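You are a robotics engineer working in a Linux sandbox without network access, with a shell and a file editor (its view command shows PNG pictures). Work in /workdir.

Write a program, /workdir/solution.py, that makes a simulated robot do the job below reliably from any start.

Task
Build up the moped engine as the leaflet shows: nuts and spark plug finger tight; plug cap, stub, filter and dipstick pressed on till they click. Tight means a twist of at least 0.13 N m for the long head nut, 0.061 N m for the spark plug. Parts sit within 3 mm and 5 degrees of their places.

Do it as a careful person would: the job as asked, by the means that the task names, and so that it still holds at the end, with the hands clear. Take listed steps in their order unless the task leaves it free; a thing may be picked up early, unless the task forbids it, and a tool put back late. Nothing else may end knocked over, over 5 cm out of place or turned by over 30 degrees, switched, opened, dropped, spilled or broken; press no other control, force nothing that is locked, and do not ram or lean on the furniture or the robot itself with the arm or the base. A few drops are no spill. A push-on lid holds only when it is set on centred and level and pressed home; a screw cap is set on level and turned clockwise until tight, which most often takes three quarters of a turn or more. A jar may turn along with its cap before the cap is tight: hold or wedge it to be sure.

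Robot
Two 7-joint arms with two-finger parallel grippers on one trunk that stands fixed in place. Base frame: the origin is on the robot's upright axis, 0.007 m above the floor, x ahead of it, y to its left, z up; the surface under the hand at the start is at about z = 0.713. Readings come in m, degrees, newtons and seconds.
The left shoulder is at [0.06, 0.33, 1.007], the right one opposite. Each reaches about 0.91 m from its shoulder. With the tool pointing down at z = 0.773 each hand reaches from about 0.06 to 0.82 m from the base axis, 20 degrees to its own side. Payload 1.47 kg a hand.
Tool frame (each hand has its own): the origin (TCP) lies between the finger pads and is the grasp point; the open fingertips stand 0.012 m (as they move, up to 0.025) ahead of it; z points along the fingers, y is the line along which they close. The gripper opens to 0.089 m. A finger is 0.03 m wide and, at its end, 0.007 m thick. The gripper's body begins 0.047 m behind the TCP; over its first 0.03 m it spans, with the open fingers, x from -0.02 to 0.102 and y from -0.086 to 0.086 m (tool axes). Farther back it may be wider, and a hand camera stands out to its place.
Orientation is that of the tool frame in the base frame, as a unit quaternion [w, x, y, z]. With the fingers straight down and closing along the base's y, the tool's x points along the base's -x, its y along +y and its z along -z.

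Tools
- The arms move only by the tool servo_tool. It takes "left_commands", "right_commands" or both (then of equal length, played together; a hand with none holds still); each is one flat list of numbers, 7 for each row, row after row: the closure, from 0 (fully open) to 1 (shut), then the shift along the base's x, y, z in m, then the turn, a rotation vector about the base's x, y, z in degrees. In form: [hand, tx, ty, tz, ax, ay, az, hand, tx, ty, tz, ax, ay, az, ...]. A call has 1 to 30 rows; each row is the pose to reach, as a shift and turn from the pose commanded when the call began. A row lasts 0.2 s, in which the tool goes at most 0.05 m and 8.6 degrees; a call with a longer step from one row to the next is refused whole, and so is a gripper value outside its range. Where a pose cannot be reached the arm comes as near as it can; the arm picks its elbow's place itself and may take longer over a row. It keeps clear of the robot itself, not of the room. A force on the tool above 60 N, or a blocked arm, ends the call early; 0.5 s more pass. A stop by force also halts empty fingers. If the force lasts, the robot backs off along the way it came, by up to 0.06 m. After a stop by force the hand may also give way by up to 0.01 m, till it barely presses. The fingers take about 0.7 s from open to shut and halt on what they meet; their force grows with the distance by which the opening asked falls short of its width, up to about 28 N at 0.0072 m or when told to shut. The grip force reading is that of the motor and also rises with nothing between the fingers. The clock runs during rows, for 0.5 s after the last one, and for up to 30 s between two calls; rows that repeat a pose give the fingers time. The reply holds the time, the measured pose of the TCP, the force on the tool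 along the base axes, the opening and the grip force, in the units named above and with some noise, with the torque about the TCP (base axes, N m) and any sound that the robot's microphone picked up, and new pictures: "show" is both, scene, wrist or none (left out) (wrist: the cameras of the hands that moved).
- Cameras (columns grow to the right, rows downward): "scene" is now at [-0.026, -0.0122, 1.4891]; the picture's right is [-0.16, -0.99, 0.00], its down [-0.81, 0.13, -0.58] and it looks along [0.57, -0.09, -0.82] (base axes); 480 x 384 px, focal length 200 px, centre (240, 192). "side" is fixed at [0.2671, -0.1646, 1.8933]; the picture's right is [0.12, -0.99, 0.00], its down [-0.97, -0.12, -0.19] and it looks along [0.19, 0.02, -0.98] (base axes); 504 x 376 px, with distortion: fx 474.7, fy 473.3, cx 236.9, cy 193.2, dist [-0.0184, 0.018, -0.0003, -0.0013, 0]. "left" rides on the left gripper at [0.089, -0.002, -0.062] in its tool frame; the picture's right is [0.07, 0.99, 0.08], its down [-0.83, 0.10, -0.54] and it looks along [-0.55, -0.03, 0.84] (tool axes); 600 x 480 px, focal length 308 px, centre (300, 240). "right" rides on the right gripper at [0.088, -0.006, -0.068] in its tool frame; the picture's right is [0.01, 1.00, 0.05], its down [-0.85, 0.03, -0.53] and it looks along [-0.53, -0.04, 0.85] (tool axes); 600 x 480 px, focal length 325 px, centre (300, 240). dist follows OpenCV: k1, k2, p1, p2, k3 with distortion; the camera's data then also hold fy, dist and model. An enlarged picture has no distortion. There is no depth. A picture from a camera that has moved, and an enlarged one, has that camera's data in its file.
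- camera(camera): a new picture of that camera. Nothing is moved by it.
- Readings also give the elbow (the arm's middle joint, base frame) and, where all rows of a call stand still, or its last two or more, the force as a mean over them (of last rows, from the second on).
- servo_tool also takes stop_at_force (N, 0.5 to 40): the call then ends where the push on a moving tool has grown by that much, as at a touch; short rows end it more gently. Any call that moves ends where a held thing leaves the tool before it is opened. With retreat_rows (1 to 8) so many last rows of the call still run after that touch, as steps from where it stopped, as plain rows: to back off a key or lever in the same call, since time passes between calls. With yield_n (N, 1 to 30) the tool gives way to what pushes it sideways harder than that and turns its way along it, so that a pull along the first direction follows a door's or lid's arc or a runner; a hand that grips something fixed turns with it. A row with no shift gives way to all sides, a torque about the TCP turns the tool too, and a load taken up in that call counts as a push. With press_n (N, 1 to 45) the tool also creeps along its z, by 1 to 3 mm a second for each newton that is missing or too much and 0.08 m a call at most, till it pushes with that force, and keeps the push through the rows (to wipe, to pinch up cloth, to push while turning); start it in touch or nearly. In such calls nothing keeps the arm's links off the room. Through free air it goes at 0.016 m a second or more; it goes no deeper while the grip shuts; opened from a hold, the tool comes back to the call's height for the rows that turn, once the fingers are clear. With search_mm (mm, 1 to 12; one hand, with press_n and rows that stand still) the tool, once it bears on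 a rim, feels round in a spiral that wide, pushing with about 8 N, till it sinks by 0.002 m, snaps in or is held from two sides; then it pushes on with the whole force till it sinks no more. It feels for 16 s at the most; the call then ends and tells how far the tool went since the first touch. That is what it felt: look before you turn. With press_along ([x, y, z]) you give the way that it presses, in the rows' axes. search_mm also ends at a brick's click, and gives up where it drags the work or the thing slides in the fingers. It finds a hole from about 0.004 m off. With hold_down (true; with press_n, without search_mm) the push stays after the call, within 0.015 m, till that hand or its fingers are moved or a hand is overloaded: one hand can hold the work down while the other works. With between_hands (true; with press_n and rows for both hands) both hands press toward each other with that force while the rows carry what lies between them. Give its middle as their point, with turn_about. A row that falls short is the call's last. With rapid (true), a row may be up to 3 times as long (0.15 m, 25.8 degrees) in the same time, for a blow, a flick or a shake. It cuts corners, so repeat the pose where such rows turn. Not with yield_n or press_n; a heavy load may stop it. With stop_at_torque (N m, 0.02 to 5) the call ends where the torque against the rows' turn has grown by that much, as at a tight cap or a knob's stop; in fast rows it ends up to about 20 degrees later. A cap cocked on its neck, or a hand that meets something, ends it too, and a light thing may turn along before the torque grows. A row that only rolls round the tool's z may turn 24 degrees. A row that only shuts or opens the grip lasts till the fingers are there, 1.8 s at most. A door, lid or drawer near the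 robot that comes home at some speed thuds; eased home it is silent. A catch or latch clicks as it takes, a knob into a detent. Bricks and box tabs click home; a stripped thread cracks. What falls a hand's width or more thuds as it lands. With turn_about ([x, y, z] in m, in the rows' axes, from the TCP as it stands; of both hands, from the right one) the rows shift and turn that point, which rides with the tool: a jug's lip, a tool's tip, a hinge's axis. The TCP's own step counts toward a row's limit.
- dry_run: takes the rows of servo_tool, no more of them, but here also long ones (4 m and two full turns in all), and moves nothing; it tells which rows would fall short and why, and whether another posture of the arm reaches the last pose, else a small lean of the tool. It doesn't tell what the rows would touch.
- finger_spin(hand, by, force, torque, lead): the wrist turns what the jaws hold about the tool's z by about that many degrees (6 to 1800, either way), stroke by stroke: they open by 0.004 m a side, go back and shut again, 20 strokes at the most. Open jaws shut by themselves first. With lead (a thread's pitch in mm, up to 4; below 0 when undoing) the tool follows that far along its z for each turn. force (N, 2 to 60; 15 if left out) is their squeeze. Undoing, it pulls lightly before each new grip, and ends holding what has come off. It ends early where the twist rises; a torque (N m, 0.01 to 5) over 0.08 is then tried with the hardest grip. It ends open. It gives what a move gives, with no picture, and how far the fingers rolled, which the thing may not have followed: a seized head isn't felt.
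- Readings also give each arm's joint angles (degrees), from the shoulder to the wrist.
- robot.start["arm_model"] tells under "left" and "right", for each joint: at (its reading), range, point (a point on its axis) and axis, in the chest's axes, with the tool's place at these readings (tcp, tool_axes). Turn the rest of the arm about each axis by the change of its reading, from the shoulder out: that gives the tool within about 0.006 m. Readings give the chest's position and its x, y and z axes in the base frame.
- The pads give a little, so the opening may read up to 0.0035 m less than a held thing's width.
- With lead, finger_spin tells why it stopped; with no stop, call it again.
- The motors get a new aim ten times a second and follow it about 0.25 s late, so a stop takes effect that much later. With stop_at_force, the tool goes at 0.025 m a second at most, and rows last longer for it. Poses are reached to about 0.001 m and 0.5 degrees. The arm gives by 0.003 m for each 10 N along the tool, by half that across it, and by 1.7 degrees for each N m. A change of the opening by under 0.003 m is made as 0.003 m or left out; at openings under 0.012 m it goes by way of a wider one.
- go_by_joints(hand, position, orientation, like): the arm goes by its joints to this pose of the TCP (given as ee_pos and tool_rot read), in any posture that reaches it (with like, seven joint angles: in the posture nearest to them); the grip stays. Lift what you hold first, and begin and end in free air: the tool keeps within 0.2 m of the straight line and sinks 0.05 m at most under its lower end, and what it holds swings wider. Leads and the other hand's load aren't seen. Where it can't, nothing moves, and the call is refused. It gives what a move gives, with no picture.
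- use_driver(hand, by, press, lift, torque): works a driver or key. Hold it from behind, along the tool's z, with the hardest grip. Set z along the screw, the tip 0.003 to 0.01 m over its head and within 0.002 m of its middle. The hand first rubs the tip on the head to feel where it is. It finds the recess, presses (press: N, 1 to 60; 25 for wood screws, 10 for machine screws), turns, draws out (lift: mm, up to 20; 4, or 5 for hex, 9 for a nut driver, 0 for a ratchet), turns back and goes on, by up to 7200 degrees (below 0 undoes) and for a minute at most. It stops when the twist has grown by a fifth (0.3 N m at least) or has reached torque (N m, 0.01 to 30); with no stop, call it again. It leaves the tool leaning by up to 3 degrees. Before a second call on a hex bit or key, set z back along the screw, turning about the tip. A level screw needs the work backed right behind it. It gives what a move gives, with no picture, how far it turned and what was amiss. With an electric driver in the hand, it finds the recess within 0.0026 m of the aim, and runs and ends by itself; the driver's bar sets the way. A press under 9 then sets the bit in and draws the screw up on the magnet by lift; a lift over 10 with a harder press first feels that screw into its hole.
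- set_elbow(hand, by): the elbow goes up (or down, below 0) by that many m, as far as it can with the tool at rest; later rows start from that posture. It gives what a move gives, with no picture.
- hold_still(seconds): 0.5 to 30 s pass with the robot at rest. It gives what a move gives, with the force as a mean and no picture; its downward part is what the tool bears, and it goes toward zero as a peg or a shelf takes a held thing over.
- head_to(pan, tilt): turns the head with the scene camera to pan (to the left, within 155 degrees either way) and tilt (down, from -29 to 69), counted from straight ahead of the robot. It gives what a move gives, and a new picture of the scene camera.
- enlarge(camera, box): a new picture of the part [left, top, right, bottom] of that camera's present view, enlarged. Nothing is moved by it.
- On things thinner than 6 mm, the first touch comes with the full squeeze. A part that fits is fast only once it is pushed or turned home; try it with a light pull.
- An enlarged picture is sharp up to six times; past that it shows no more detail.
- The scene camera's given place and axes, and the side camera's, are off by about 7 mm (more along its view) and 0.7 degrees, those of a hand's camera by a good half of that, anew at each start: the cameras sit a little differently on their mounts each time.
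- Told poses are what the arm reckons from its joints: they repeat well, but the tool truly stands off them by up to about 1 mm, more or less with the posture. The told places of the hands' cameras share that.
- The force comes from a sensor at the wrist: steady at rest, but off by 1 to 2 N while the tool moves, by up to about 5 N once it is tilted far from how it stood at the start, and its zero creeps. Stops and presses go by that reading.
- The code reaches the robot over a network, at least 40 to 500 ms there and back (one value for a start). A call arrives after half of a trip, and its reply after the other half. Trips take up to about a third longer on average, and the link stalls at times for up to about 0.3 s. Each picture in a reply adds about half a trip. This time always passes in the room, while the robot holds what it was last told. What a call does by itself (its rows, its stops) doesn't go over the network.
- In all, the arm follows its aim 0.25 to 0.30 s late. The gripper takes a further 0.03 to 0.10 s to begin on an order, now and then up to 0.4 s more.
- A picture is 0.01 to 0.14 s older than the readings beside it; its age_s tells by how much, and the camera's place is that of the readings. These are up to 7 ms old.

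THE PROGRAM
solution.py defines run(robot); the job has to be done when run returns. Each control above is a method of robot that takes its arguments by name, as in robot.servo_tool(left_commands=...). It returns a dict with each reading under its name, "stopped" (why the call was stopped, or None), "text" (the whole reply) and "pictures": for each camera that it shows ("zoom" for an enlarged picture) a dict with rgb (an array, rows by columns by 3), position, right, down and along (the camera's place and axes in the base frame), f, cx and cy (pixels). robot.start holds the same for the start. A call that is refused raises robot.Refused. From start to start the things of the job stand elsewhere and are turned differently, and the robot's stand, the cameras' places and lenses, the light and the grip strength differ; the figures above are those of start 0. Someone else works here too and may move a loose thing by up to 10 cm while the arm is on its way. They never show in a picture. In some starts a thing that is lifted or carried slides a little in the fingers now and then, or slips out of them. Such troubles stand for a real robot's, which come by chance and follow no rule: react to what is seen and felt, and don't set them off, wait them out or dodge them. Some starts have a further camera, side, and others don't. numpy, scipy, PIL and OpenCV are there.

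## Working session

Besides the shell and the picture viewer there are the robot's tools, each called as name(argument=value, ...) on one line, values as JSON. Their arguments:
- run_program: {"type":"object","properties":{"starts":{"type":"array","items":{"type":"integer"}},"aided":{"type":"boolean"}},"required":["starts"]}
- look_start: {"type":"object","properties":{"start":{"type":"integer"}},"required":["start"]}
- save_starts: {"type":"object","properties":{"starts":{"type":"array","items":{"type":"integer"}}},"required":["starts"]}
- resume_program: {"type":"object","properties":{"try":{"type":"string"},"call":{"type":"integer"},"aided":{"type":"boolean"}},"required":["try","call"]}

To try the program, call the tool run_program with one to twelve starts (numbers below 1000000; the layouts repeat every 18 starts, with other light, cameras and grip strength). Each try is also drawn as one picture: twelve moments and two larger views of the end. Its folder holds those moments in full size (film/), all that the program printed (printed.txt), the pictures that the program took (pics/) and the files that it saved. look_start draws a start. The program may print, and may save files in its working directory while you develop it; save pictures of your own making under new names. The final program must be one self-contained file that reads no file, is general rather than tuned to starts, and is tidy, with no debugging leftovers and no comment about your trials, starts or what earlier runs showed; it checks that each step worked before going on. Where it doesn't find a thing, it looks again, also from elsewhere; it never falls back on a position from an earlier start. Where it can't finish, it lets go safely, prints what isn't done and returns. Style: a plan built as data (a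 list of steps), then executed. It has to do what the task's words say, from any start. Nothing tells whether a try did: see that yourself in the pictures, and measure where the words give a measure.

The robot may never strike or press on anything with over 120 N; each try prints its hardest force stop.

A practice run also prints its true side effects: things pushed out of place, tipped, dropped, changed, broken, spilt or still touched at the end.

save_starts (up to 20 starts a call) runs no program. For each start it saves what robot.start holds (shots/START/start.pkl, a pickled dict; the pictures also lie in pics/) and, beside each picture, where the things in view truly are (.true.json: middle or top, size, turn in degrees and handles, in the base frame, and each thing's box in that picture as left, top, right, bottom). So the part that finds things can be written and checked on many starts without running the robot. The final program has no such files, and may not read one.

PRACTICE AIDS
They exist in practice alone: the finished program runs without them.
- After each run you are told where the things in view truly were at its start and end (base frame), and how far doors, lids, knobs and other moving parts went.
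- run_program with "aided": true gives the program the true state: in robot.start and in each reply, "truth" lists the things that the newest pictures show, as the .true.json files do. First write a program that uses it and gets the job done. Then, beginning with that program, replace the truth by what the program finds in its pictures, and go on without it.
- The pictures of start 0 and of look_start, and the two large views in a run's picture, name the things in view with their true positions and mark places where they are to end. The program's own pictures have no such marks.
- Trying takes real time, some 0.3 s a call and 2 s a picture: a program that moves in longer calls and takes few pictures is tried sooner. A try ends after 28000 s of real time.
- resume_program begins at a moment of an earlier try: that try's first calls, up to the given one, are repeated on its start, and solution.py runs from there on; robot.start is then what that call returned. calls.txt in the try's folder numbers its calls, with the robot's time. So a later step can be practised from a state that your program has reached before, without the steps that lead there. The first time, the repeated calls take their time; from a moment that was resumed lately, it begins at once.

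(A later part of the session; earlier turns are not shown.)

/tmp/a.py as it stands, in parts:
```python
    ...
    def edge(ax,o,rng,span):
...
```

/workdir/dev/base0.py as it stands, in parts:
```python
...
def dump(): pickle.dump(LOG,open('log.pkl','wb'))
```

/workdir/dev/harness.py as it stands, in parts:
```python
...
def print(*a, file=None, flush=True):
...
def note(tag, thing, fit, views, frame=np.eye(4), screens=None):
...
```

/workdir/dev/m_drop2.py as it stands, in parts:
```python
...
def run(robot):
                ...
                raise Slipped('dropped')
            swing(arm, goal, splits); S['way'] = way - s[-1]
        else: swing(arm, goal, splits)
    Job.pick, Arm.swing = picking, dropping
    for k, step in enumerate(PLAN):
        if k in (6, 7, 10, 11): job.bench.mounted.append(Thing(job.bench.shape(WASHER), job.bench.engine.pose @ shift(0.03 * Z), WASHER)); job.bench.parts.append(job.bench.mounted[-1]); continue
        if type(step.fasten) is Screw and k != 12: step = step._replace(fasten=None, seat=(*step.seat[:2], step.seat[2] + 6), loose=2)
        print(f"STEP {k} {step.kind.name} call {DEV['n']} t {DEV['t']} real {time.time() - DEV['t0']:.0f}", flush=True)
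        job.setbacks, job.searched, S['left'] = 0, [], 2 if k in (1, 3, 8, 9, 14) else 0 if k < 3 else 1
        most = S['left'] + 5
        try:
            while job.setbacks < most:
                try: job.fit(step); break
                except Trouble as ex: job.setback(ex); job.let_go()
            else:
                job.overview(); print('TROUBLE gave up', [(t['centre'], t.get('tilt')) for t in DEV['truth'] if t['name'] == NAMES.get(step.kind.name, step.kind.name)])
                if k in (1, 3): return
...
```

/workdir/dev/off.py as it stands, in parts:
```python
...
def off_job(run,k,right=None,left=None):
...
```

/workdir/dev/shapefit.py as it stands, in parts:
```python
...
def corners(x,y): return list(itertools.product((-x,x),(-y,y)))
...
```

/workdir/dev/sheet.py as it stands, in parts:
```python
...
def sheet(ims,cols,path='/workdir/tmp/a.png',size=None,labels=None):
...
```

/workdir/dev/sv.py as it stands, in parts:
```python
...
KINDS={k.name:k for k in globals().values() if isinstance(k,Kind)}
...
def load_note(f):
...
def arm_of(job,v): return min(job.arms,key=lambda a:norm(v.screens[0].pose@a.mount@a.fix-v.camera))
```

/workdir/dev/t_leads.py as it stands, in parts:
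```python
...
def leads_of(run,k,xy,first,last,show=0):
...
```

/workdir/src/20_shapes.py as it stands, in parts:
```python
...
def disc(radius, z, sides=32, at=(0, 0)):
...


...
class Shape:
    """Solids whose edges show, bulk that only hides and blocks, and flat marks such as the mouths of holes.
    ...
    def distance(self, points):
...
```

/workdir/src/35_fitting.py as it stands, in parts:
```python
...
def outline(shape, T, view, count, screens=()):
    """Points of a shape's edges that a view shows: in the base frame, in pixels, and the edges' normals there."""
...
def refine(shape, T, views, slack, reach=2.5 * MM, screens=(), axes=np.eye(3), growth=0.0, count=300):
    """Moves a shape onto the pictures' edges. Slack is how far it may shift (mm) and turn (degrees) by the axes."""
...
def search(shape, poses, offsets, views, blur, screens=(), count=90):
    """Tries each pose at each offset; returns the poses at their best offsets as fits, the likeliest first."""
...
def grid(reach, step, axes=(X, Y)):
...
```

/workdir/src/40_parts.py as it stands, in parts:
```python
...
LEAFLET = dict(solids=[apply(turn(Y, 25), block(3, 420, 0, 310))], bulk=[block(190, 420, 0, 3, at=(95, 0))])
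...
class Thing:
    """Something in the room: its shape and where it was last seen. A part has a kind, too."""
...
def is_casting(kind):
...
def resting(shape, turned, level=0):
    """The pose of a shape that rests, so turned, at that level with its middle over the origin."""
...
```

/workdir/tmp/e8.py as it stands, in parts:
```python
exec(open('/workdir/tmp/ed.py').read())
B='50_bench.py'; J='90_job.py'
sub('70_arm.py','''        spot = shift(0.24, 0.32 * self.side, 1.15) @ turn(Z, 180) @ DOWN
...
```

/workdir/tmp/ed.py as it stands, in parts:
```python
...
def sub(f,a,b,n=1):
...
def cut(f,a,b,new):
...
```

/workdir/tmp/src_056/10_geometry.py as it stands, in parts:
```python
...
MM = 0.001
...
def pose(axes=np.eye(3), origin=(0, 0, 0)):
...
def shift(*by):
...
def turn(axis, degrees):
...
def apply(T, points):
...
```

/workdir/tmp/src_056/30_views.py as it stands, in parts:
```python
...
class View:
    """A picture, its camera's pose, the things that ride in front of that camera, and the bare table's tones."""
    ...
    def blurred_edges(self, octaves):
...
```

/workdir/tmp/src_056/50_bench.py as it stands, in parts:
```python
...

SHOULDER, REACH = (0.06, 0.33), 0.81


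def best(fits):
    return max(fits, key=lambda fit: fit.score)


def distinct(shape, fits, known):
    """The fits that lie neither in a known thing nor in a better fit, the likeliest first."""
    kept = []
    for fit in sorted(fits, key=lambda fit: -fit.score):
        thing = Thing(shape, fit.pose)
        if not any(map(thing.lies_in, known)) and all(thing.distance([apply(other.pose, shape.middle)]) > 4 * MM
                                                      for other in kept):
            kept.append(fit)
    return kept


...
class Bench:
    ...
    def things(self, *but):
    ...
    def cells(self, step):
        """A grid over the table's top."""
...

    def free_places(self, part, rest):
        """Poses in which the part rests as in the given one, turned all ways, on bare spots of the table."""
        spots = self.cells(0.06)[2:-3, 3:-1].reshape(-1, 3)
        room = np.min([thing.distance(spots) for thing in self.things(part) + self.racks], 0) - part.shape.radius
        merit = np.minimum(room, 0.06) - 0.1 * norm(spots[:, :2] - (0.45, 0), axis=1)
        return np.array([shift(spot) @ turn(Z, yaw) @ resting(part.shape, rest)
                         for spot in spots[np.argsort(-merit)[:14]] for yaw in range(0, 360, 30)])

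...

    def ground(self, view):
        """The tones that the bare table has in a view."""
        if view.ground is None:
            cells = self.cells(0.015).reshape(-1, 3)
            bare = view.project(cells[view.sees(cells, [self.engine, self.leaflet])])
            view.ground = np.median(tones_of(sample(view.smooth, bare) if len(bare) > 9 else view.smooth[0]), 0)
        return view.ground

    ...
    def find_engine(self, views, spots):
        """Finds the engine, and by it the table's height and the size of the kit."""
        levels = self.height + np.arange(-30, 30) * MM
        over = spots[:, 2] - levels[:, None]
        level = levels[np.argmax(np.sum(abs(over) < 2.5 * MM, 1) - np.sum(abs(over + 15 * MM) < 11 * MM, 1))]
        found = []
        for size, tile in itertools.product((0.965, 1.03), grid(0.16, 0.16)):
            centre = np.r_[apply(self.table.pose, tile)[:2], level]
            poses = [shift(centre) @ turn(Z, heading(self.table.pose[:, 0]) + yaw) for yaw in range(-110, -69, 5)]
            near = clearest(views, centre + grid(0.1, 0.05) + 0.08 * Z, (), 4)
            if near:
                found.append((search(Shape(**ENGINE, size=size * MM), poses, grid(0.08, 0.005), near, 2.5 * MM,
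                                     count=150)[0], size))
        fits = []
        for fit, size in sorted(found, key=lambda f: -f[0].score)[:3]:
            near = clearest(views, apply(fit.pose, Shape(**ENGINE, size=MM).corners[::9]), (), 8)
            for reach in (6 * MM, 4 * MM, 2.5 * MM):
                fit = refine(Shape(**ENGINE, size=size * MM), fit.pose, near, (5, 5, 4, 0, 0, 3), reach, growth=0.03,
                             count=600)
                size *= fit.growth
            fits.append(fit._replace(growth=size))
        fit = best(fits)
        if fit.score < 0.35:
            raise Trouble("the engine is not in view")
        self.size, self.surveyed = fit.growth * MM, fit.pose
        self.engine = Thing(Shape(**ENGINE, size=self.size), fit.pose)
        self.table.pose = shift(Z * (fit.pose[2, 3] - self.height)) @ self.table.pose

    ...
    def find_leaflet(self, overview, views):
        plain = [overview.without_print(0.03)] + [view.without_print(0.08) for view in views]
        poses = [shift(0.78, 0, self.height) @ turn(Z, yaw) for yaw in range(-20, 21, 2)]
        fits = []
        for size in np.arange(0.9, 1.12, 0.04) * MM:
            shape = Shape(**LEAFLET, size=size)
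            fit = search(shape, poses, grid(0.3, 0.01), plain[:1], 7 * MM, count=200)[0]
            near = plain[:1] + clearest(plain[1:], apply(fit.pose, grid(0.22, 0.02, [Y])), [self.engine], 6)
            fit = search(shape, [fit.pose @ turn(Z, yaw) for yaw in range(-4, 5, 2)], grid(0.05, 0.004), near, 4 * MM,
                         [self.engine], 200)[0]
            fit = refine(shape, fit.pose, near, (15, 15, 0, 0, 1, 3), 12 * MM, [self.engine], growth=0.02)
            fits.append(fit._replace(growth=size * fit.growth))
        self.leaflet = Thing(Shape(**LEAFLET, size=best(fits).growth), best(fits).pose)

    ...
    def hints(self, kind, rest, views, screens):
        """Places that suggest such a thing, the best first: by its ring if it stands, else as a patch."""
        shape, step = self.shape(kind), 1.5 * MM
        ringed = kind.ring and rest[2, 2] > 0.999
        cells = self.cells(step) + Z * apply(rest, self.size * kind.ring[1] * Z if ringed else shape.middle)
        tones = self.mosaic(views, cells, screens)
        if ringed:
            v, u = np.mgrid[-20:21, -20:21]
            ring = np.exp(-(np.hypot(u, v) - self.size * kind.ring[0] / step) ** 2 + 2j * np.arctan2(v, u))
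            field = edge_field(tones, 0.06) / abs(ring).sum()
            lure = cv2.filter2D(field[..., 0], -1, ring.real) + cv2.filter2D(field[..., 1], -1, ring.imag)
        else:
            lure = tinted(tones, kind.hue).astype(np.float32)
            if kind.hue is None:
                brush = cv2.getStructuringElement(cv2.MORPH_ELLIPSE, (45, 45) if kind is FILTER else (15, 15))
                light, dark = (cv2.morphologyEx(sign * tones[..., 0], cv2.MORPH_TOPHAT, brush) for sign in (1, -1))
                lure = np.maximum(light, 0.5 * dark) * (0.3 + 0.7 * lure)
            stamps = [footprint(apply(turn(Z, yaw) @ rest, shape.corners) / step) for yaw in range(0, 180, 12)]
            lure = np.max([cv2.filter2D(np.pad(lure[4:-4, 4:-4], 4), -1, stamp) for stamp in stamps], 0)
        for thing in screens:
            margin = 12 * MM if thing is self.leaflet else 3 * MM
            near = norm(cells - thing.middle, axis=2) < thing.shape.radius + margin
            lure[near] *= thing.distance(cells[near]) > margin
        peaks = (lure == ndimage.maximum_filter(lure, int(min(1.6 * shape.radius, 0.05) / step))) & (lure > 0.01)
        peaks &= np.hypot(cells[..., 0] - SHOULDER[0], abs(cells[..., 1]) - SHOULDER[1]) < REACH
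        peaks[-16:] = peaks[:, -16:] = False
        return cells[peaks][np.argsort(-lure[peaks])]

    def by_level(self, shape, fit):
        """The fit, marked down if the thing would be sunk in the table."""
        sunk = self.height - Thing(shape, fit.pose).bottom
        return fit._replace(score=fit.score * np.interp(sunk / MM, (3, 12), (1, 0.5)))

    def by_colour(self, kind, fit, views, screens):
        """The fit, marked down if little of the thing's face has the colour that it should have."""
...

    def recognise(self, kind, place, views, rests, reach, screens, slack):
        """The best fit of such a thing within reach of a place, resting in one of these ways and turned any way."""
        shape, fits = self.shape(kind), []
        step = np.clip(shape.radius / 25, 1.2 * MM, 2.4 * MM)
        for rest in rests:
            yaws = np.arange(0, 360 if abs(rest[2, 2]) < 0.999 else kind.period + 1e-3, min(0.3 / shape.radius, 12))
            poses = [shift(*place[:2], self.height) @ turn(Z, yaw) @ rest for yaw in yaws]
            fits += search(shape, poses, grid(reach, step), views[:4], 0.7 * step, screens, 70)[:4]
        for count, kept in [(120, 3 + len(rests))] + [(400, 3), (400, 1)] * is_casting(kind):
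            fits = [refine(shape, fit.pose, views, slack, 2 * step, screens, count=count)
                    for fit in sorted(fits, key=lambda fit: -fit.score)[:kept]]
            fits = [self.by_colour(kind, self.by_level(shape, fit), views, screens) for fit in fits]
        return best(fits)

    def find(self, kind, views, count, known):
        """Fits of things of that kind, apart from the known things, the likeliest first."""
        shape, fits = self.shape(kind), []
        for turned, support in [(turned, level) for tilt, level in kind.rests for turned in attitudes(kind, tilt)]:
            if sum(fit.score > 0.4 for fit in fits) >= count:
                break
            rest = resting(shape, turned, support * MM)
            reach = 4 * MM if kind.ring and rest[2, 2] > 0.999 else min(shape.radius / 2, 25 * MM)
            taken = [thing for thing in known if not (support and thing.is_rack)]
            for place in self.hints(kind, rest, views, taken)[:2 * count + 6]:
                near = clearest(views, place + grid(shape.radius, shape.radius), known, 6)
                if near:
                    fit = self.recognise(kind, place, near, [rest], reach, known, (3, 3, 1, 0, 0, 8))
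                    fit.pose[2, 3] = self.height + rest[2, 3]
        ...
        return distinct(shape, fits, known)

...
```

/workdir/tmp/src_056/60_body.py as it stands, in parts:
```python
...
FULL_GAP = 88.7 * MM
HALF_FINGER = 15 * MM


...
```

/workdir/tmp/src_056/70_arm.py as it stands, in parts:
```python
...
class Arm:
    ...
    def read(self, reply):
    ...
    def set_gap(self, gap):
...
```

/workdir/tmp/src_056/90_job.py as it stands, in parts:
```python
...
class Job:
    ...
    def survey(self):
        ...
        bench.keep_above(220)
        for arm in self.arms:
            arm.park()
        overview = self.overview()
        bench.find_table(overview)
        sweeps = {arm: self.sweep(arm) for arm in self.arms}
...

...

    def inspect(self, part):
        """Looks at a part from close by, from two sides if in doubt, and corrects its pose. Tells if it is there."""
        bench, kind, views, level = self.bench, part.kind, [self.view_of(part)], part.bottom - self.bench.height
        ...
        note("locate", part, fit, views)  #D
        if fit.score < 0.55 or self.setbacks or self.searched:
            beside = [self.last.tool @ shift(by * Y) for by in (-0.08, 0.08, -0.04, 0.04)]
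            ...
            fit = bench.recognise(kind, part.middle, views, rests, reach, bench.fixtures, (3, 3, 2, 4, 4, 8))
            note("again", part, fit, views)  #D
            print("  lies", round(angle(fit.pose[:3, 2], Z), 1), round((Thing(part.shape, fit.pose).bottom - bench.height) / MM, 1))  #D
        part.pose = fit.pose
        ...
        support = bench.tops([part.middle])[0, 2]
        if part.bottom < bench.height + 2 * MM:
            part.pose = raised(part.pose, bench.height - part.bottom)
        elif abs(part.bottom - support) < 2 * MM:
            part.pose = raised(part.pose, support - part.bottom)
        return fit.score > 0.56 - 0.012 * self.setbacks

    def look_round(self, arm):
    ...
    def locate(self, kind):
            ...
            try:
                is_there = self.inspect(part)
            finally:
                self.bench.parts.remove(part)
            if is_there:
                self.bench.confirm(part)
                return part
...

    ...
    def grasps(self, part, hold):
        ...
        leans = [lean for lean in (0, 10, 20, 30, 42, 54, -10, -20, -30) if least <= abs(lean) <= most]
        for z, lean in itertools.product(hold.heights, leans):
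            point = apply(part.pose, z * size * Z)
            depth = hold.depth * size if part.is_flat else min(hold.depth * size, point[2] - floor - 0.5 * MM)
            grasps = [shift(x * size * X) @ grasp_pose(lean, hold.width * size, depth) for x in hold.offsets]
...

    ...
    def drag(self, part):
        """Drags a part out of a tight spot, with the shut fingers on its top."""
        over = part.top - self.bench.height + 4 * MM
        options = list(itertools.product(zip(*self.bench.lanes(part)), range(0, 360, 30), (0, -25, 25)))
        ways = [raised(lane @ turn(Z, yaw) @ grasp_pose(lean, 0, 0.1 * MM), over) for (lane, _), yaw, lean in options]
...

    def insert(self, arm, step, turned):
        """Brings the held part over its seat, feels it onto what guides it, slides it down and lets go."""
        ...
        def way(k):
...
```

```bash
cd /workdir && export OMP_NUM_THREADS=1 && cat > tmp/e1.py <<'E'
exec(open('/workdir/tmp/ed.py').read())
sub('50_bench.py','''        sunk = self.height - Thing(shape, fit.pose).bottom
''','''        corners = apply(fit.pose, shape.corners)
        over_table = self.table.distance(corners * (1, 1, 0) + self.height * Z) < MM
        sunk = self.height - corners[over_table, 2].min(initial=np.inf)
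''')
cut('50_bench.py','    def recognise(','    def find(self','''    def polish(self, kind, fits, views, screens, slack):
        """The best of these rough fits once they are refined."""
        shape = self.shape(kind)
        for count, kept in [(120, len(fits))] + [(400, 3), (400, 1)] * is_casting(kind):
            fits = [refine(shape, fit.pose, views, slack, 2 * stride(shape), screens, count=count)
                    for fit in ranked(fits)[:kept]]
            fits = [self.by_colour(kind, self.by_level(shape, fit), views, screens) for fit in fits]
        return ranked(fits)[0]

    def recognise(self, kind, place, views, rests, reach, screens, slack):
        """The best fit of such a thing within reach of a place, resting in one of these ways and turned any way."""
        shape, fits = self.shape(kind), []
        for rest in rests:
            yaws = np.arange(0, 360 if abs(rest[2, 2]) < 0.999 else kind.period + 1e-3, min(0.3 / shape.radius, 12))
            poses = [shift(*place[:2], self.height) @ turn(Z, yaw) @ rest for yaw in yaws]
            fits += search(shape, poses, grid(reach, stride(shape)), views[:4], 0.7 * stride(shape), screens, 70)[:4]
        return self.polish(kind, ranked(fits)[:3 + len(rests)], views, screens, slack)

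    def leaning(self, kind, near, views):
        """The best fit of such a thing near a pose, if it leans against something or hangs over the table's edge."""
        shape, fits = self.shape(kind), []
        spot = shift(*apply(near, shape.middle)[:2], self.height)
        poses = [spot @ resting(shape, turn(axis, by) @ near)
                 for axis in near[:3, :3].T if abs(axis[2]) < 0.8 for by in range(-48, 49, 6)]
        for levels in (range(-3, 13, 3), range(-24, -3, 3)):
            offsets = np.concatenate([grid(shape.radius / 2, stride(shape)) + z * MM * Z for z in levels])
            fits += search(shape, poses, offsets, views, 0.7 * stride(shape), self.fixtures, 100)[:6]
        return self.polish(kind, fits, views, self.fixtures, (3, 3, 2, 4, 4, 8))

''')
sub('50_bench.py','''def best(fits):
    return max(fits, key=lambda fit: fit.score)
''','''def ranked(fits):
    return sorted(fits, key=lambda fit: -fit.score)


def stride(shape):
    """How far apart the places may be at which a shape is tried."""
    return np.clip(shape.radius / 25, 1.2 * MM, 2.4 * MM)
''')
sub('50_bench.py','for fit in sorted(fits, key=lambda fit: -fit.score):','for fit in ranked(fits):')
sub('50_bench.py','        fit = best(fits)\n','        fit = ranked(fits)[0]\n')
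sub('50_bench.py','''        self.leaflet = Thing(Shape(**LEAFLET, size=best(fits).growth), best(fits).pose)''','''        fit = ranked(fits)[0]
        self.leaflet = Thing(Shape(**LEAFLET, size=fit.growth), fit.pose)''')
E
python tmp/e1.py; grep -n "best(" src/*.py
cat > dev/t_lean.py <<'E'
exec(open('/workdir/dev/sv.py').read())
ims=[];L=[];n=0
for f in sorted(glob.glob('/workdir/runs/0[45]*/n*again.pkl'))[int(sys.argv[1])::2]:
    run=f.split('/')[-2]
    d=pickle.load(open(f,'rb'))
    if not (run[:3]=='056' and 'barrel' in d['kind']) and 0.25<d['fit'][1]<0.58:
        try: job=off_job(run,len(d['mounted']))
        except FileNotFoundError: continue
        d=load_note(f); b=job.bench; kind=KINDS[d['kind']]; n+=1
        for v in d['V']: v.ground=arm_of(job,v).ground
        g=b.leaning(kind,d['fit'][0],d['V'])
        if g.score>max(0.45,d['fit'][1]+0.02):
            v=d['V'][-1]; im=v.rgb.copy()
            for u,w in outline(b.shape(kind),g.pose,v,300)[1]: im[int(w):int(w)+2,int(u):int(u)+2]=(0,255,0)
            ims.append(im); L.append(f"{run[1:3]}/{run[-2:]} {d['fit'][1]:.2f}>{g.score:.2f}")
        View.blurred_edges.cache_clear()
print(n,len(ims)); pickle.dump((ims,L),open(f'l{sys.argv[1]}.pkl','wb'))
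E
(python dev/t_lean.py 0 &  python dev/t_lean.py 1; wait); python - <<'E'
import pickle,sys; sys.path.insert(0,'/workdir/dev'); from sheet import sheet
a,b=[pickle.load(open(f'/workdir/tmp/l{k}.pkl','rb')) for k in (0,1)]
sheet((a[0]+b[0])[:40],8,size=(220,176),labels=(a[1]+b[1])[:40])
E
```

```text
44 10
48 12
```

View /workdir/tmp/a.png

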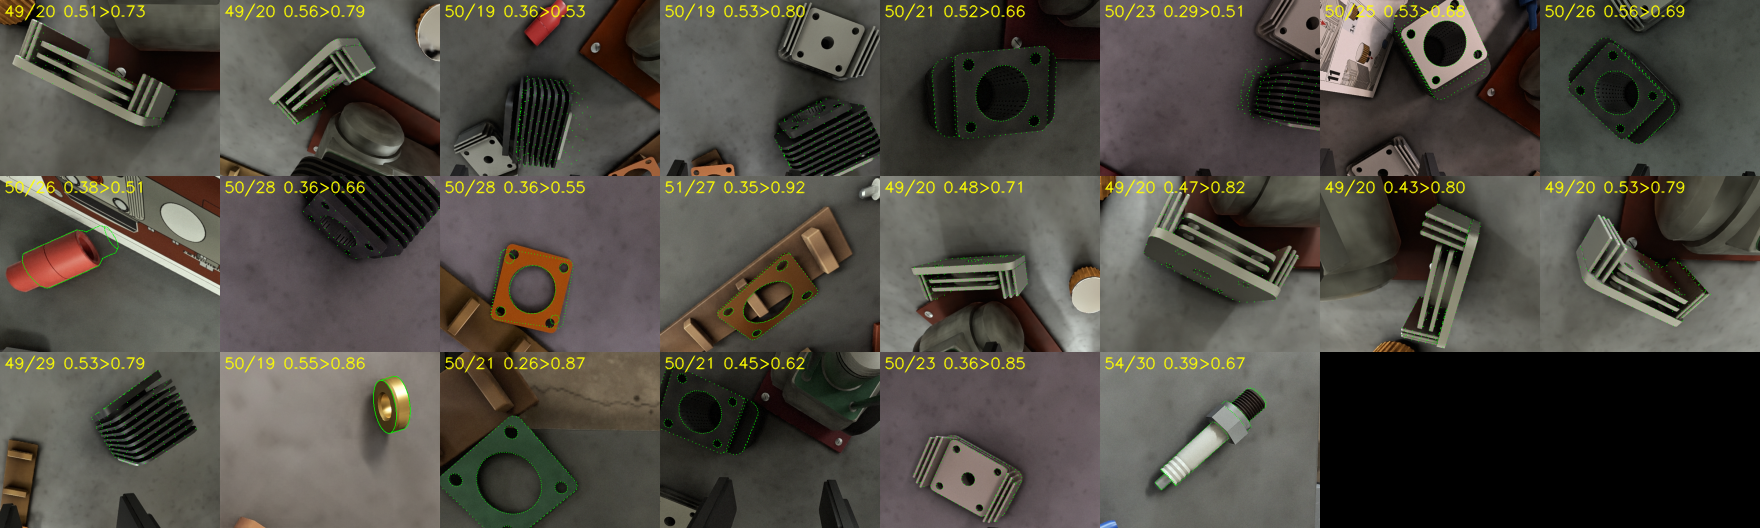

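```bash
cd /workdir && export OMP_NUM_THREADS=1 && cat > tmp/e1.py <<'E'
exec(open('/workdir/tmp/ed.py').read())
sub('90_job.py','''    def inspect(self, part):
        """Looks at a part from close by, from two sides if in doubt, and corrects its pose. Tells if it is there."""''','''    def inspect(self, part, in_doubt):
        """Looks at a part from close by, from two sides if in doubt, and corrects its pose. Tells how well it fits."""''')
sub('90_job.py','if fit.score < 0.55 or self.setbacks or self.searched:','if in_doubt or fit.score < 0.55:')
sub('90_job.py','''            note("again", part, fit, views)  #D
''','''            if 0.2 < fit.score < 0.65:
                fit = ranked([fit, bench.leaning(kind, fit.pose, views)])[0]
            note("again", part, fit, views)  #D
''')
sub('90_job.py','''        if part.bottom < bench.height + 2 * MM:
            part.pose''','''        if -8 * MM < part.bottom - bench.height < 2 * MM:
            part.pose''')
sub('90_job.py','''        return fit.score > 0.56 - 0.012 * self.setbacks
''','''        return fit.score
''')
sub('90_job.py','''                is_there = self.inspect(part)
            finally:
                self.bench.parts.remove(part)
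            if is_there:
''','''                score = self.inspect(part, self.setbacks or self.searched)
                if 0.35 < score < 0.58:
                    score = self.inspect(part, True)
            finally:
                self.bench.parts.remove(part)
            if score > 0.56 - 0.012 * self.setbacks:
''')
sub('90_job.py','''        for z, lean in itertools.product(hold.heights, leans):
            point = apply(part.pose, z * size * Z)
''','''        points = apply(part.pose, np.outer(hold.heights, size * Z))
        for point, lean in itertools.product(points[points[:, 2] > part.top - JAW_DEPTH], leans):
''')
sub('60_body.py','HALF_FINGER = 15 * MM\n','HALF_FINGER, JAW_DEPTH = 15 * MM, 54 * MM\n')
E
python tmp/e1.py
cat > tmp/q.py <<'E'
exec(open('/workdir/dev/t_leads.py').read().split("if __name__")[0])
C=[('056_start124',1,(0.48,0.178),116,200),('056_start124',1,(0.521,0.232),340,480),('056_start29',1,(0.435,0.34),308,322),('056_start29',1,(0.465,0.285),113,126),('056_start22',1,(0.512,-0.011),167,330),('049_start22',1,(0.575,0.298),116,200),('049_start29',1,(0.42,0.39),119,131),('049_start20',3,(0.546,0.175),239,310),('049_start24',3,(0.846,0.446),236,252),('056_start20',1,(0.21,-0.05),176,250)]
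for c in C[int(sys.argv[1])::2]: print(c[0]); leads_of(*c)
E
(python tmp/q.py 0 > tmp/o1 & python tmp/q.py 1 > tmp/o2; wait); cat tmp/o1 tmp/o2 | tr -d "'" | tr -s ' '
```

```text
056_start124
 145_left 3 23.7 [0.65*[ 0 0 -1], 0.27[ 0 0 -1], 0.27[ 0 0 -1], 0.18[ 0 0 -1]]
 182_right 8 52.3 [0.61*[ 0 0 -1], 0.28[0 1 0], 0.21[ 0 0 -1], 0.20[0 0 1]]
056_start29
056_start22
 171_left 8 48.6 [0.39*[0 1 0], 0.24[-1 0 0], 0.23[-1 0 0], 0.22[0 1 0]]
 199_right 3 25.6 [0.58*[-1 0 0], 0.19[0 1 0], 0.12[-1 0 0], 0.12[-1 0 0]]
 232_right 15 63.4 [0.33*[0 1 0], 0.25[0 1 0], 0.22[0 1 0], 0.15[-1 0 0]]
 294_right 3 23.1 [0.40*[-1 0 0], 0.27[0 1 0], 0.27[-1 0 0], 0.15[0 0 1]]
 326_right 2 25.0 [0.28[0 1 0], 0.28*[0 1 0], 0.25[ 0 0 -1], 0.24[ 0 0 -1]]
049_start29
049_start24
056_start124
 363_right 3 33.4 [0.59*[ 0 0 -1], 0.43[-1 0 0], 0.36[ 0 0 -1], 0.25[-1 0 0]]
 388_right 16 55.1 [0.65*[ 0 0 -1], 0.24[0 1 0], 0.19[ 0 0 -1], 0.19[-1 0 0]]
 439_right 3 22.7 [0.69*[ 0 0 -1], 0.44[ 0 0 -1], 0.40[ 0 0 -1], 0.25[ 0 0 -1]]
 477_right 2 19.7 [0.32[ 0 0 -1], 0.27[-1 0 0], 0.23[0 0 1], 0.21[0 1 0]]
056_start29
049_start22
 144_left 3 24.9 [0.63*[-1 0 0], 0.28[-1 0 0], 0.26[0 1 0], 0.18[0 1 0]]
 175_right 9 48.0 [0.62*[-1 0 0], 0.27[0 1 0], 0.22[0 1 0], 0.20[0 0 1]]
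049_start20
 282_left 3 28.6 [0.61*[0 1 0], 0.27[ 0 0 -1], 0.27[0 1 0], 0.23[ 0 0 -1]]
056_start20
 178_right 10 62.1 [0.33*[0 1 0], 0.19[ 0 0 -1], 0.17[ 0 0 -1], 0.17[0 1 0]]
 213_right 3 26.4 [0.48*[0 1 0], 0.44[-1 0 0], 0.26[-1 0 0], 0.24[0 0 1]]
 245_right 2 18.9 [0.31[ 0 0 -1], 0.25[-1 0 0], 0.22[ 0 0 -1], 0.22[0 1 0]]
```

```bash
cd /workdir && export OMP_NUM_THREADS=1 && cat > tmp/e1.py <<'E'
exec(open('/workdir/tmp/ed.py').read())
sub('50_bench.py','''def ranked(fits):''','''def stretch(points):
    """How far the points are from the nearer shoulder, as seen from above."""
    return np.hypot(points[..., 0] - SHOULDER[0], abs(points[..., 1]) - SHOULDER[1])


def ranked(fits):''')
sub('50_bench.py','np.hypot(cells[..., 0] - SHOULDER[0], abs(cells[..., 1]) - SHOULDER[1]) < REACH','stretch(cells) < REACH')
sub('50_bench.py','SHOULDER, REACH = (0.06, 0.33), 0.81','SHOULDER, EASY_REACH, REACH = (0.06, 0.33), 0.66, 0.84')
cut('50_bench.py','    def free_places(','    def ground(','''    def room(self, spots, part):
        """How much room a part has at the spots; less where a hand gets to it with difficulty."""
        gaps = [thing.distance(spots) for thing in self.things(part) + self.racks]
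        return np.min([*gaps, self.walls.distance(spots) - 0.1], 0) - np.maximum(stretch(spots) - EASY_REACH, 0)

    def free_places(self, part, rest):
        """Poses in which the part rests as in the given one, turned all ways, on bare spots of the table."""
        spots = self.cells(0.06)[2:-3, 3:-1].reshape(-1, 3)
        spots = spots[stretch(spots) < EASY_REACH + 0.04]
        room = np.minimum(self.room(spots, part) - part.shape.radius, 0.06)
        merit = room - 0.1 * norm(spots[:, :2] - (0.45, 0), axis=1)
        return np.array([shift(spot) @ turn(Z, yaw) @ resting(part.shape, rest)
                         for spot in spots[np.argsort(-merit)[:14]] for yaw in range(0, 360, 30)])

    def lanes(self, part):
        """Ways to drag a part out from what it lies against, a flat one by its lower rim, and how cramped they are."""
        rim = apply(part.pose, self.size * disc(*part.kind.face, 12))
        start = np.r_[(rim[rim[:, 2].argmin()] if part.is_flat else part.middle)[:2], self.height]
        pulls = disc(0.05, 0, 18)
        room = np.mean([self.room(part.middle + share * pulls, part) for share in (0.2, 0.5, 1)], 0)
        costs = 100 * (room.max() - room + self.table.distance(start + 2 * pulls))
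        return np.array([[shift(start), shift(start + pull)] for pull in pulls]), costs

''')
E
python tmp/e1.py; cat tmp/t4.py
```

```text
exec(open('/workdir/dev/sv.py').read())
import builtins
for run,k,n in [('050_start23',0,'n0072_004_again'),('050_start21',0,'n0073_004_again'),('050_start19',2,'n0326_056_again'),('050_start19',2,'n0344_058_again'),('050_start25',2,'n0372_059_again'),('050_start26',0,'n0086_006_again'),('050_start28',3,'n0438_078_again')]:
    job=off_job(run,k); b=job.bench; step=PLAN[k]; d=load_note(glob.glob(f'/workdir/runs/{run}/{n}*.pkl')[0]); job.setbacks=1
    part=b.all_of(step.kind)[0]; part.pose=d['fit'] if isinstance(d['fit'],np.ndarray) else d['fit'][0]; out=[f'{run} tilt {part.tilt:.0f}']; t=time.time()
    job.locate=lambda kind: part
    for a in job.arms:
        def straight(goal,speed,a=a,**o): a.aim=a.tool=goal; return ''
        a.straight=straight
    def pick(arm,part,grasp,hold): raise Trouble('picked')
    job.pick=pick; drag=job.drag
    def dr(p): drag(p); p.pose=shift(*p.middle[:2],b.height)@resting(p.shape,turn(Z,heading(p.pose[:,0])) if p.is_flat else p.pose)
    job.drag=dr
    print=lambda *a: 'dragged' in a[0] or out.append(' '.join(map(str,a)).replace('np.float64','').strip())
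    try: job.bring(step)
    except Trouble as e: out.append(str(e))
    builtins.print('; '.join(out),round(time.time()-t),flush=True)
```

```bash
cd /workdir && export OMP_NUM_THREADS=1 && sed -i "s/^for run,k,n in .*/for run,k,n in eval(sys.argv[1]):/" tmp/t4.py && sed -i "s/^    job.locate=lambda kind: part/    job.locate=lambda kind: part\n    if d['fit'][1]<0.58:\n        for v in d['V']: v.ground=arm_of(job,v).ground\n        part.pose=b.leaning(part.kind,part.pose,d['V']).pose/" tmp/t4.py && (python tmp/t4.py "[('056_start33',3,'n0332'),('056_start33',3,'n0308'),('056_start29',1,'n0222'),('056_start29',1,'n0330')]" > tmp/o1 2>&1 & python tmp/t4.py "[('056_start22',1,'n0283'),('056_start20',1,'n0605'),('056_start124',1,'n0254'),('056_start31',1,'n0209')]" > tmp/o2 2>&1; wait); cat tmp/o1 tmp/o2
```

```text
056_start33 tilt 1; plan 0 None; the left arm has no free way 3
056_start33 tilt 0; plan 0 None; drag (210, 25) [-32. -38.]; plan 0 None; drag (210, 25) [-32. -38.]; plan 0 ((0.51), 'left', 0, 0, array([ 0., -0., 12.])); picked 8
056_start29 tilt 92; plan 0 None; drag (180, 0) [43. 25.]; plan 0 None; aside 90 90 0.57 left 42; picked 11
Traceback (most recent call last):
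  File "/workdir/tmp/t4.py", line 18, in <module>
    try: job.bring(step)
         ~~~~~~~~~^^^^^^
  File "<string>", line 1899, in bring
  File "<string>", line 1701, in choose
  File "<string>", line 1266, in costs
ValueError: axes don't match array
056_start22 tilt 91; plan 0 None; aside 90 90 0.37 left 0; picked 9
056_start20 tilt 90; plan 0 None; aside 90 90 0.33 left 30; picked 10
Traceback (most recent call last):
  File "/workdir/tmp/t4.py", line 18, in <module>
    try: job.bring(step)
         ~~~~~~~~~^^^^^^
  File "<string>", line 1899, in bring
  File "<string>", line 1701, in choose
  File "<string>", line 1266, in costs
ValueError: axes don't match array
```

```bash
cd /workdir && export OMP_NUM_THREADS=1 && cat > tmp/e1.py <<'E'
exec(open('/workdir/tmp/ed.py').read())
sub('90_job.py','''        points = apply(part.pose, np.outer(hold.heights, size * Z))
        for point, lean in itertools.product(points[points[:, 2] > part.top - JAW_DEPTH], leans):
''','''        for z, lean in itertools.product(hold.heights, leans):
            point = apply(part.pose, z * size * Z)
            point[2] = max(point[2], part.top - JAW_DEPTH)
''')
sub('60_body.py','15 * MM, 54 * MM\n','15 * MM, 38 * MM\n')
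E
python tmp/e1.py; sed 's/^    try: job.bring(step)/    route=Arm.route\n    def rt(a,goal):\n        hand=a.hand(a.gap).copy(); hand[:,4]=.05; J=np.array([a.joints,goal]); builtins.print(a.gap,goal.round(),a.link_crowding(J).round(2),b.crowding(carried(a.chain.forward(J)[0],hand)).max(1)); return route(a,goal)\n    Arm.route=rt\n&/' tmp/t4.py > tmp/q.py;  (python tmp/q.py "[('056_start33',3,'n0332')]" > tmp/o1 2>&1 & python tmp/t4.py "[('056_start29',1,'n0330'),('056_start124',1,'n0254'),('056_start31',1,'n0209')]" > tmp/o2 2>&1; wait); cat tmp/o1 tmp/o2
```

```text
0.066 [  29.   57.  -50.   83.   28.   42. -138.] [[0.   0.   0.   0.   0.   0.   0.   0.   0.   0.   0.   0.   0.   0.  ]
 [0.   0.   0.   0.   0.   0.   0.   0.   0.   0.   0.3  0.   0.   0.23]] [0.     0.9876]
056_start33 tilt 1; plan 0 None; the left arm has no free way 3
056_start29 tilt 180; plan 0 None; aside 90 0 0.98 right 54; picked 10
056_start124 tilt 180; plan 0 None; aside 90 0 0.78 left 20; picked 10
056_start31 tilt 90; plan 0 None; aside 90 0 0.73 right 42; picked 5
```

```bash
cd /workdir && export OMP_NUM_THREADS=1 && cat > tmp/e1.py <<'E'
exec(open('/workdir/tmp/ed.py').read())
sub('90_job.py','''        over = part.top - self.bench.height + 4 * MM
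''','''        for arm in self.arms:
            arm.set_gap(0)
        over = part.top - self.bench.height + 4 * MM
''')
E
python tmp/e1.py; python tmp/t4.py "[('056_start33',3,'n0332')]"; sed "s/2 if k in (1, 3, 8, 9, 14) else 0 if k < 3 else 1/2 if k in (8, 9, 14) else 0 if k < 4 else 1/" dev/m_drop2.py > dev/m_drop3.py; python dev/build.py dev/m_drop3.py
```

```text
056_start33 tilt 1; plan 0 None; the left arm has no free way 3
```

run_program(starts=[200,202,205,209,211,213], aided=true)

```text
start 200: the program ran to its end; ended at 2720 s after 1234 calls; force stops 0; side effects: none; picture: runs/057_start200/film.png
truly, at the start (base frame, m): base gasket middle [0.346, 0.353, 0.741], turned 95.0 degrees; finned cylinder barrel middle [0.322, 0.095, 0.758], turned 178.0 degrees; copper head gasket middle [0.321, 0.256, 0.741], turned 69.0 degrees; cylinder head middle [0.532, 0.339, 0.741], turned 13.0 degrees; thick washer middle [0.304, -0.113, 0.743], turned 89.0 degrees; thick washer middle [0.297, -0.159, 0.743], turned 83.0 degrees; thick washer middle [0.291, -0.204, 0.743], turned 65.0 degrees; thick washer middle [0.284, -0.251, 0.743], turned 107.0 degrees; long head nut middle [0.297, 0.005, 0.731], turned 103.0 degrees; long head nut middle [0.586, -0.325, 0.731], turned -122.0 degrees; long head nut middle [0.509, -0.122, 0.731], turned 58.0 degrees; long head nut middle [0.302, -0.347, 0.731], turned 58.0 degrees; spark plug middle [0.238, -0.111, 0.733], turned -16.0 degrees; spark plug cap middle [0.591, -0.071, 0.735], turned -176.0 degrees; intake stub middle [0.612, -0.26, 0.739], turned -129.0 degrees; air filter middle [0.637, 0.09, 0.748], turned -55.0 degrees
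truly, at the end (base frame, m): base gasket middle [0.484, 0.117, 0.826], turned -96.0 degrees; finned cylinder barrel middle [0.483, 0.118, 0.86], turned -95.0 degrees; copper head gasket middle [0.483, 0.118, 0.895], turned 85.0 degrees; cylinder head middle [0.484, 0.118, 0.912], turned 83.0 degrees; thick washer middle [0.451, -0.04, 0.817], turned -93.0 degrees; thick washer middle [0.464, 0.144, 0.92], turned 117.0 degrees; thick washer middle [0.503, 0.091, 0.92], turned 132.0 degrees; thick washer middle [0.284, -0.251, 0.743], turned 107.0 degrees; long head nut middle [0.463, 0.144, 0.941], turned -126.0 degrees; long head nut middle [0.503, 0.091, 0.941], turned 113.0 degrees; long head nut middle [0.685, -0.018, 0.731], turned 155.0 degrees; long head nut middle [0.302, -0.347, 0.731], turned 58.0 degrees; spark plug middle [0.484, 0.118, 0.939], turned -32.0 degrees; spark plug cap middle [0.484, 0.118, 0.976], turned 138.0 degrees; intake stub middle [0.474, 0.031, 0.82], turned 78.0 degrees; air filter middle [0.474, 0.031, 0.849], turned 18.0 degrees

start 202: the program ran to its end; ended at 3167 s after 1493 calls; force stops 0; side effects: eng stick on the floor; picture: runs/057_start202/film.png
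truly, at the start (base frame, m): base gasket middle [0.452, -0.048, 0.735], turned 82.0 degrees; finned cylinder barrel middle [0.459, 0.064, 0.75], turned -119.0 degrees; copper head gasket middle [0.451, -0.157, 0.735], turned -81.0 degrees; cylinder head middle [0.648, 0.426, 0.734], turned -110.0 degrees; thick washer middle [0.445, 0.317, 0.736], turned 94.0 degrees; thick washer middle [0.436, 0.275, 0.736], turned 98.0 degrees; thick washer middle [0.427, 0.233, 0.736], turned -94.0 degrees; thick washer middle [0.419, 0.189, 0.736], turned 63.0 degrees; long head nut middle [0.728, -0.097, 0.725], turned -142.0 degrees; long head nut middle [0.525, -0.163, 0.725], turned -88.0 degrees; long head nut middle [0.667, -0.348, 0.725], turned 21.0 degrees; long head nut middle [0.745, -0.185, 0.725], turned -55.0 degrees; spark plug middle [0.461, -0.326, 0.727], turned 135.0 degrees; spark plug cap middle [0.586, -0.323, 0.729], turned -174.0 degrees; intake stub middle [0.666, -0.138, 0.733], turned 70.0 degrees; air filter middle [0.705, 0.111, 0.741], turned -93.0 degrees
truly, at the end (base frame, m):

start 205: the program ran to its end; ended at 3122 s after 1394 calls; force stops 0; side effects: eng block was pushed out of place; picture: runs/057_start205/film.png
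truly, at the start (base frame, m): base gasket middle [0.468, 0.23, 0.745], turned -87.0 degrees; finned cylinder barrel middle [0.69, 0.031, 0.763], turned -176.0 degrees; copper head gasket middle [0.475, 0.121, 0.745], turned -87.0 degrees; cylinder head middle [0.697, 0.196, 0.745], turned -115.0 degrees; thick washer middle [0.457, -0.168, 0.747], turned -90.0 degrees; thick washer middle [0.456, -0.215, 0.747], turned -90.0 degrees; thick washer middle [0.456, -0.263, 0.747], turned -90.0 degrees; thick washer middle [0.456, -0.31, 0.747], turned -90.0 degrees; long head nut middle [0.741, -0.345, 0.735], turned -143.0 degrees; long head nut middle [0.444, -0.103, 0.735], turned 160.0 degrees; long head nut middle [0.398, -0.072, 0.735], turned 152.0 degrees; long head nut middle [0.495, -0.109, 0.735], turned -60.0 degrees; spark plug middle [0.645, -0.275, 0.737], turned -52.0 degrees; spark plug cap middle [0.483, -0.001, 0.739], turned 43.0 degrees; intake stub middle [0.432, -0.532, 0.744], turned -79.0 degrees; air filter middle [0.584, -0.527, 0.752], turned -124.0 degrees
truly, at the end (base frame, m): base gasket middle [0.576, -0.027, 0.832], turned -89.0 degrees; finned cylinder barrel middle [0.576, -0.025, 0.867], turned 90.0 degrees; copper head gasket middle [0.576, -0.025, 0.902], turned -90.0 degrees; cylinder head middle [0.576, -0.024, 0.919], turned 91.0 degrees; thick washer middle [0.442, -0.174, 0.747], turned -85.0 degrees; thick washer middle [0.553, -0.001, 0.927], turned -141.0 degrees; thick washer middle [0.599, -0.049, 0.927], turned 36.0 degrees; long head nut middle [0.599, -0.05, 0.949], turned -44.0 degrees; long head nut middle [0.465, -0.151, 0.735], turned 41.0 degrees; long head nut middle [0.398, -0.072, 0.735], turned 152.0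 degrees; long head nut middle [0.552, -0.002, 0.949], turned -14.0 degrees; spark plug middle [0.576, -0.024, 0.947], turned 119.0 degrees; spark plug cap middle [0.576, -0.024, 0.985], turned 130.0 degrees; intake stub middle [0.578, -0.114, 0.826], turned 150.0 degrees; air filter middle [0.578, -0.114, 0.856], turned -127.0 degrees; oil dipstick middle [0.579, -0.17, 0.816], turned -72.0 degrees

start 209: the program ran to its end; ended at 2280 s after 1057 calls; force stops 0; side effects: the hand isn't clear of eng head; picture: runs/057_start209/film.png
truly, at the start (base frame, m): base gasket middle [0.315, 0.262, 0.736], turned -76.0 degrees; finned cylinder barrel middle [0.44, 0.23, 0.75], turned 5.0 degrees; copper head gasket middle [0.34, 0.163, 0.736], turned -76.0 degrees; cylinder head middle [0.63, 0.399, 0.734], turned 56.0 degrees; thick washer middle [0.35, -0.221, 0.736], turned -93.0 degrees; thick washer middle [0.347, -0.265, 0.736], turned -93.0 degrees; thick washer middle [0.345, -0.309, 0.736], turned -93.0 degrees; thick washer middle [0.343, -0.352, 0.736], turned -93.0 degrees; long head nut middle [0.548, -0.328, 0.725], turned 106.0 degrees; long head nut middle [0.467, -0.341, 0.725], turned -52.0 degrees; long head nut middle [0.393, 0.039, 0.725], turned 100.0 degrees; long head nut middle [0.403, -0.03, 0.725], turned -63.0 degrees; spark plug middle [0.421, -0.211, 0.727], turned -120.0 degrees; spark plug cap middle [0.406, -0.105, 0.728], turned -125.0 degrees; intake stub middle [0.575, -0.415, 0.732], turned 88.0 degrees; air filter middle [0.649, -0.037, 0.741], turned -31.0 degrees
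truly, at the end (base frame, m): base gasket middle [0.503, 0.066, 0.815], turned -84.0 degrees; finned cylinder barrel middle [0.503, 0.066, 0.847], turned 96.0 degrees; copper head gasket middle [0.502, 0.066, 0.879], turned -84.0 degrees; cylinder head middle [0.502, 0.065, 0.895], turned 96.0 degrees; thick washer middle [0.525, 0.046, 0.903], turned -39.0 degrees; thick washer middle [0.479, 0.087, 0.903], turned 11.0 degrees; thick washer middle [0.345, -0.308, 0.736], turned -93.0 degrees; thick washer middle [0.343, -0.352, 0.736], turned -93.0 degrees; long head nut middle [0.525, 0.045, 0.923], turned 60.0 degrees; long head nut middle [0.467, -0.341, 0.725], turned -40.0 degrees; long head nut middle [0.463, -0.014, 0.73], turned 169.0 degrees; long head nut middle [0.479, 0.087, 0.923], turned 21.0 degrees; spark plug middle [0.502, 0.065, 0.921], turned 139.0 degrees; spark plug cap middle [0.502, 0.065, 0.957], turned -1.0 degrees; intake stub middle [0.51, -0.016, 0.809], turned -5.0 degrees; air filter middle [0.51, -0.016, 0.836], turned -139.0 degrees

start 211: the program ran to its end; ended at 2805 s after 1243 calls; force stops 0; side effects: none; picture: runs/057_start211/film.png
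truly, at the start (base frame, m): base gasket middle [0.372, 0.223, 0.734], turned 50.0 degrees; finned cylinder barrel middle [0.678, 0.012, 0.75], turned -70.0 degrees; copper head gasket middle [0.362, 0.117, 0.734], turned 79.0 degrees; cylinder head middle [0.563, 0.297, 0.733], turned -51.0 degrees; thick washer middle [0.428, -0.157, 0.735], turned -114.0 degrees; thick washer middle [0.43, -0.2, 0.735], turned 87.0 degrees; thick washer middle [0.434, -0.245, 0.735], turned 113.0 degrees; thick washer middle [0.435, -0.291, 0.735], turned 89.0 degrees; long head nut middle [0.533, 0.157, 0.724], turned 10.0 degrees; long head nut middle [0.372, 0.003, 0.724], turned -59.0 degrees; long head nut middle [0.58, -0.123, 0.724], turned -127.0 degrees; long head nut middle [0.495, -0.163, 0.724], turned 138.0 degrees; spark plug middle [0.704, -0.1, 0.726], turned -67.0 degrees; spark plug cap middle [0.428, -0.027, 0.728], turned 131.0 degrees; intake stub middle [0.615, -0.414, 0.732], turned -46.0 degrees; air filter middle [0.526, -0.45, 0.74], turned -2.0 degrees
truly, at the end (base frame, m): base gasket middle [0.552, 0.059, 0.815], turned 95.0 degrees; finned cylinder barrel middle [0.551, 0.059, 0.847], turned -86.0 degrees; copper head gasket middle [0.551, 0.058, 0.88], turned 93.0 degrees; cylinder head middle [0.551, 0.058, 0.896], turned -87.0 degrees; thick washer middle [0.464, -0.26, 0.72], turned -118.0 degrees; thick washer middle [0.502, -0.091, 0.724], turned 97.0 degrees; thick washer middle [0.574, 0.037, 0.904], turned -49.0 degrees; long head nut middle [0.528, 0.08, 0.923], turned -116.0 degrees; long head nut middle [0.372, -0.001, 0.724], turned -179.0 degrees; long head nut middle [0.574, 0.038, 0.923], turned -154.0 degrees; long head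 nut middle [0.495, -0.163, 0.724], turned 138.0 degrees; spark plug middle [0.551, 0.058, 0.922], turned -40.0 degrees; spark plug cap middle [0.551, 0.058, 0.958], turned 45.0 degrees; intake stub middle [0.559, -0.024, 0.809], turned 71.0 degrees; air filter middle [0.559, -0.024, 0.836], turned -63.0 degrees; oil dipstick middle [0.564, -0.076, 0.799], turned 174.0 degrees

start 213: the program ran to its end; ended at 2970 s after 1455 calls; force stops 0; side effects: none; picture: runs/057_start213/film.png
truly, at the start (base frame, m): base gasket middle [0.356, 0.233, 0.729], turned 102.0 degrees; finned cylinder barrel middle [0.486, 0.143, 0.747], turned 137.0 degrees; copper head gasket middle [0.368, 0.143, 0.729], turned -89.0 degrees; cylinder head middle [0.61, 0.269, 0.729], turned 134.0 degrees; thick washer middle [0.373, -0.265, 0.731], turned 85.0 degrees; thick washer middle [0.359, -0.31, 0.731], turned 54.0 degrees; thick washer middle [0.348, -0.356, 0.731], turned 85.0 degrees; thick washer middle [0.334, -0.4, 0.731], turned -93.0 degrees; long head nut middle [0.634, -0.353, 0.72], turned 88.0 degrees; long head nut middle [0.348, -0.077, 0.72], turned 10.0 degrees; long head nut middle [0.343, -0.143, 0.72], turned 92.0 degrees; long head nut middle [0.282, -0.354, 0.72], turned 36.0 degrees; spark plug middle [0.255, -0.455, 0.721], turned 46.0 degrees; spark plug cap middle [0.586, -0.248, 0.723], turned -98.0 degrees; intake stub middle [0.562, -0.522, 0.728], turned 51.0 degrees; air filter middle [0.659, -0.105, 0.736], turned -117.0 degrees
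truly, at the end (base frame, m): base gasket middle [0.499, -0.033, 0.815], turned 87.0 degrees; finned cylinder barrel middle [0.499, -0.033, 0.85], turned 86.0 degrees; copper head gasket middle [0.5, -0.033, 0.884], turned -94.0 degrees; cylinder head middle [0.498, -0.032, 0.901], turned -93.0 degrees; thick washer middle [0.547, 0.428, 0.715], turned 62.0 degrees; thick washer middle [0.377, -0.277, 0.723], turned -7.0 degrees; thick washer middle [0.52, -0.057, 0.909], turned 125.0 degrees; long head nut middle [0.52, -0.058, 0.93], turned 70.0 degrees; long head nut middle [0.478, -0.007, 0.93], turned -47.0 degrees; long head nut middle [0.343, -0.143, 0.72], turned 92.0 degrees; long head nut middle [0.34, -0.166, 0.726], turned -25.0 degrees; spark plug middle [0.498, -0.032, 0.928], turned 33.0 degrees; spark plug cap middle [0.498, -0.032, 0.966], turned -2.0 degrees; intake stub middle [0.493, -0.119, 0.809], turned 121.0 degrees; air filter middle [0.493, -0.119, 0.838], turned 83.0 degrees; oil dipstick middle [0.49, -0.174, 0.799], turned 123.0 degrees
```

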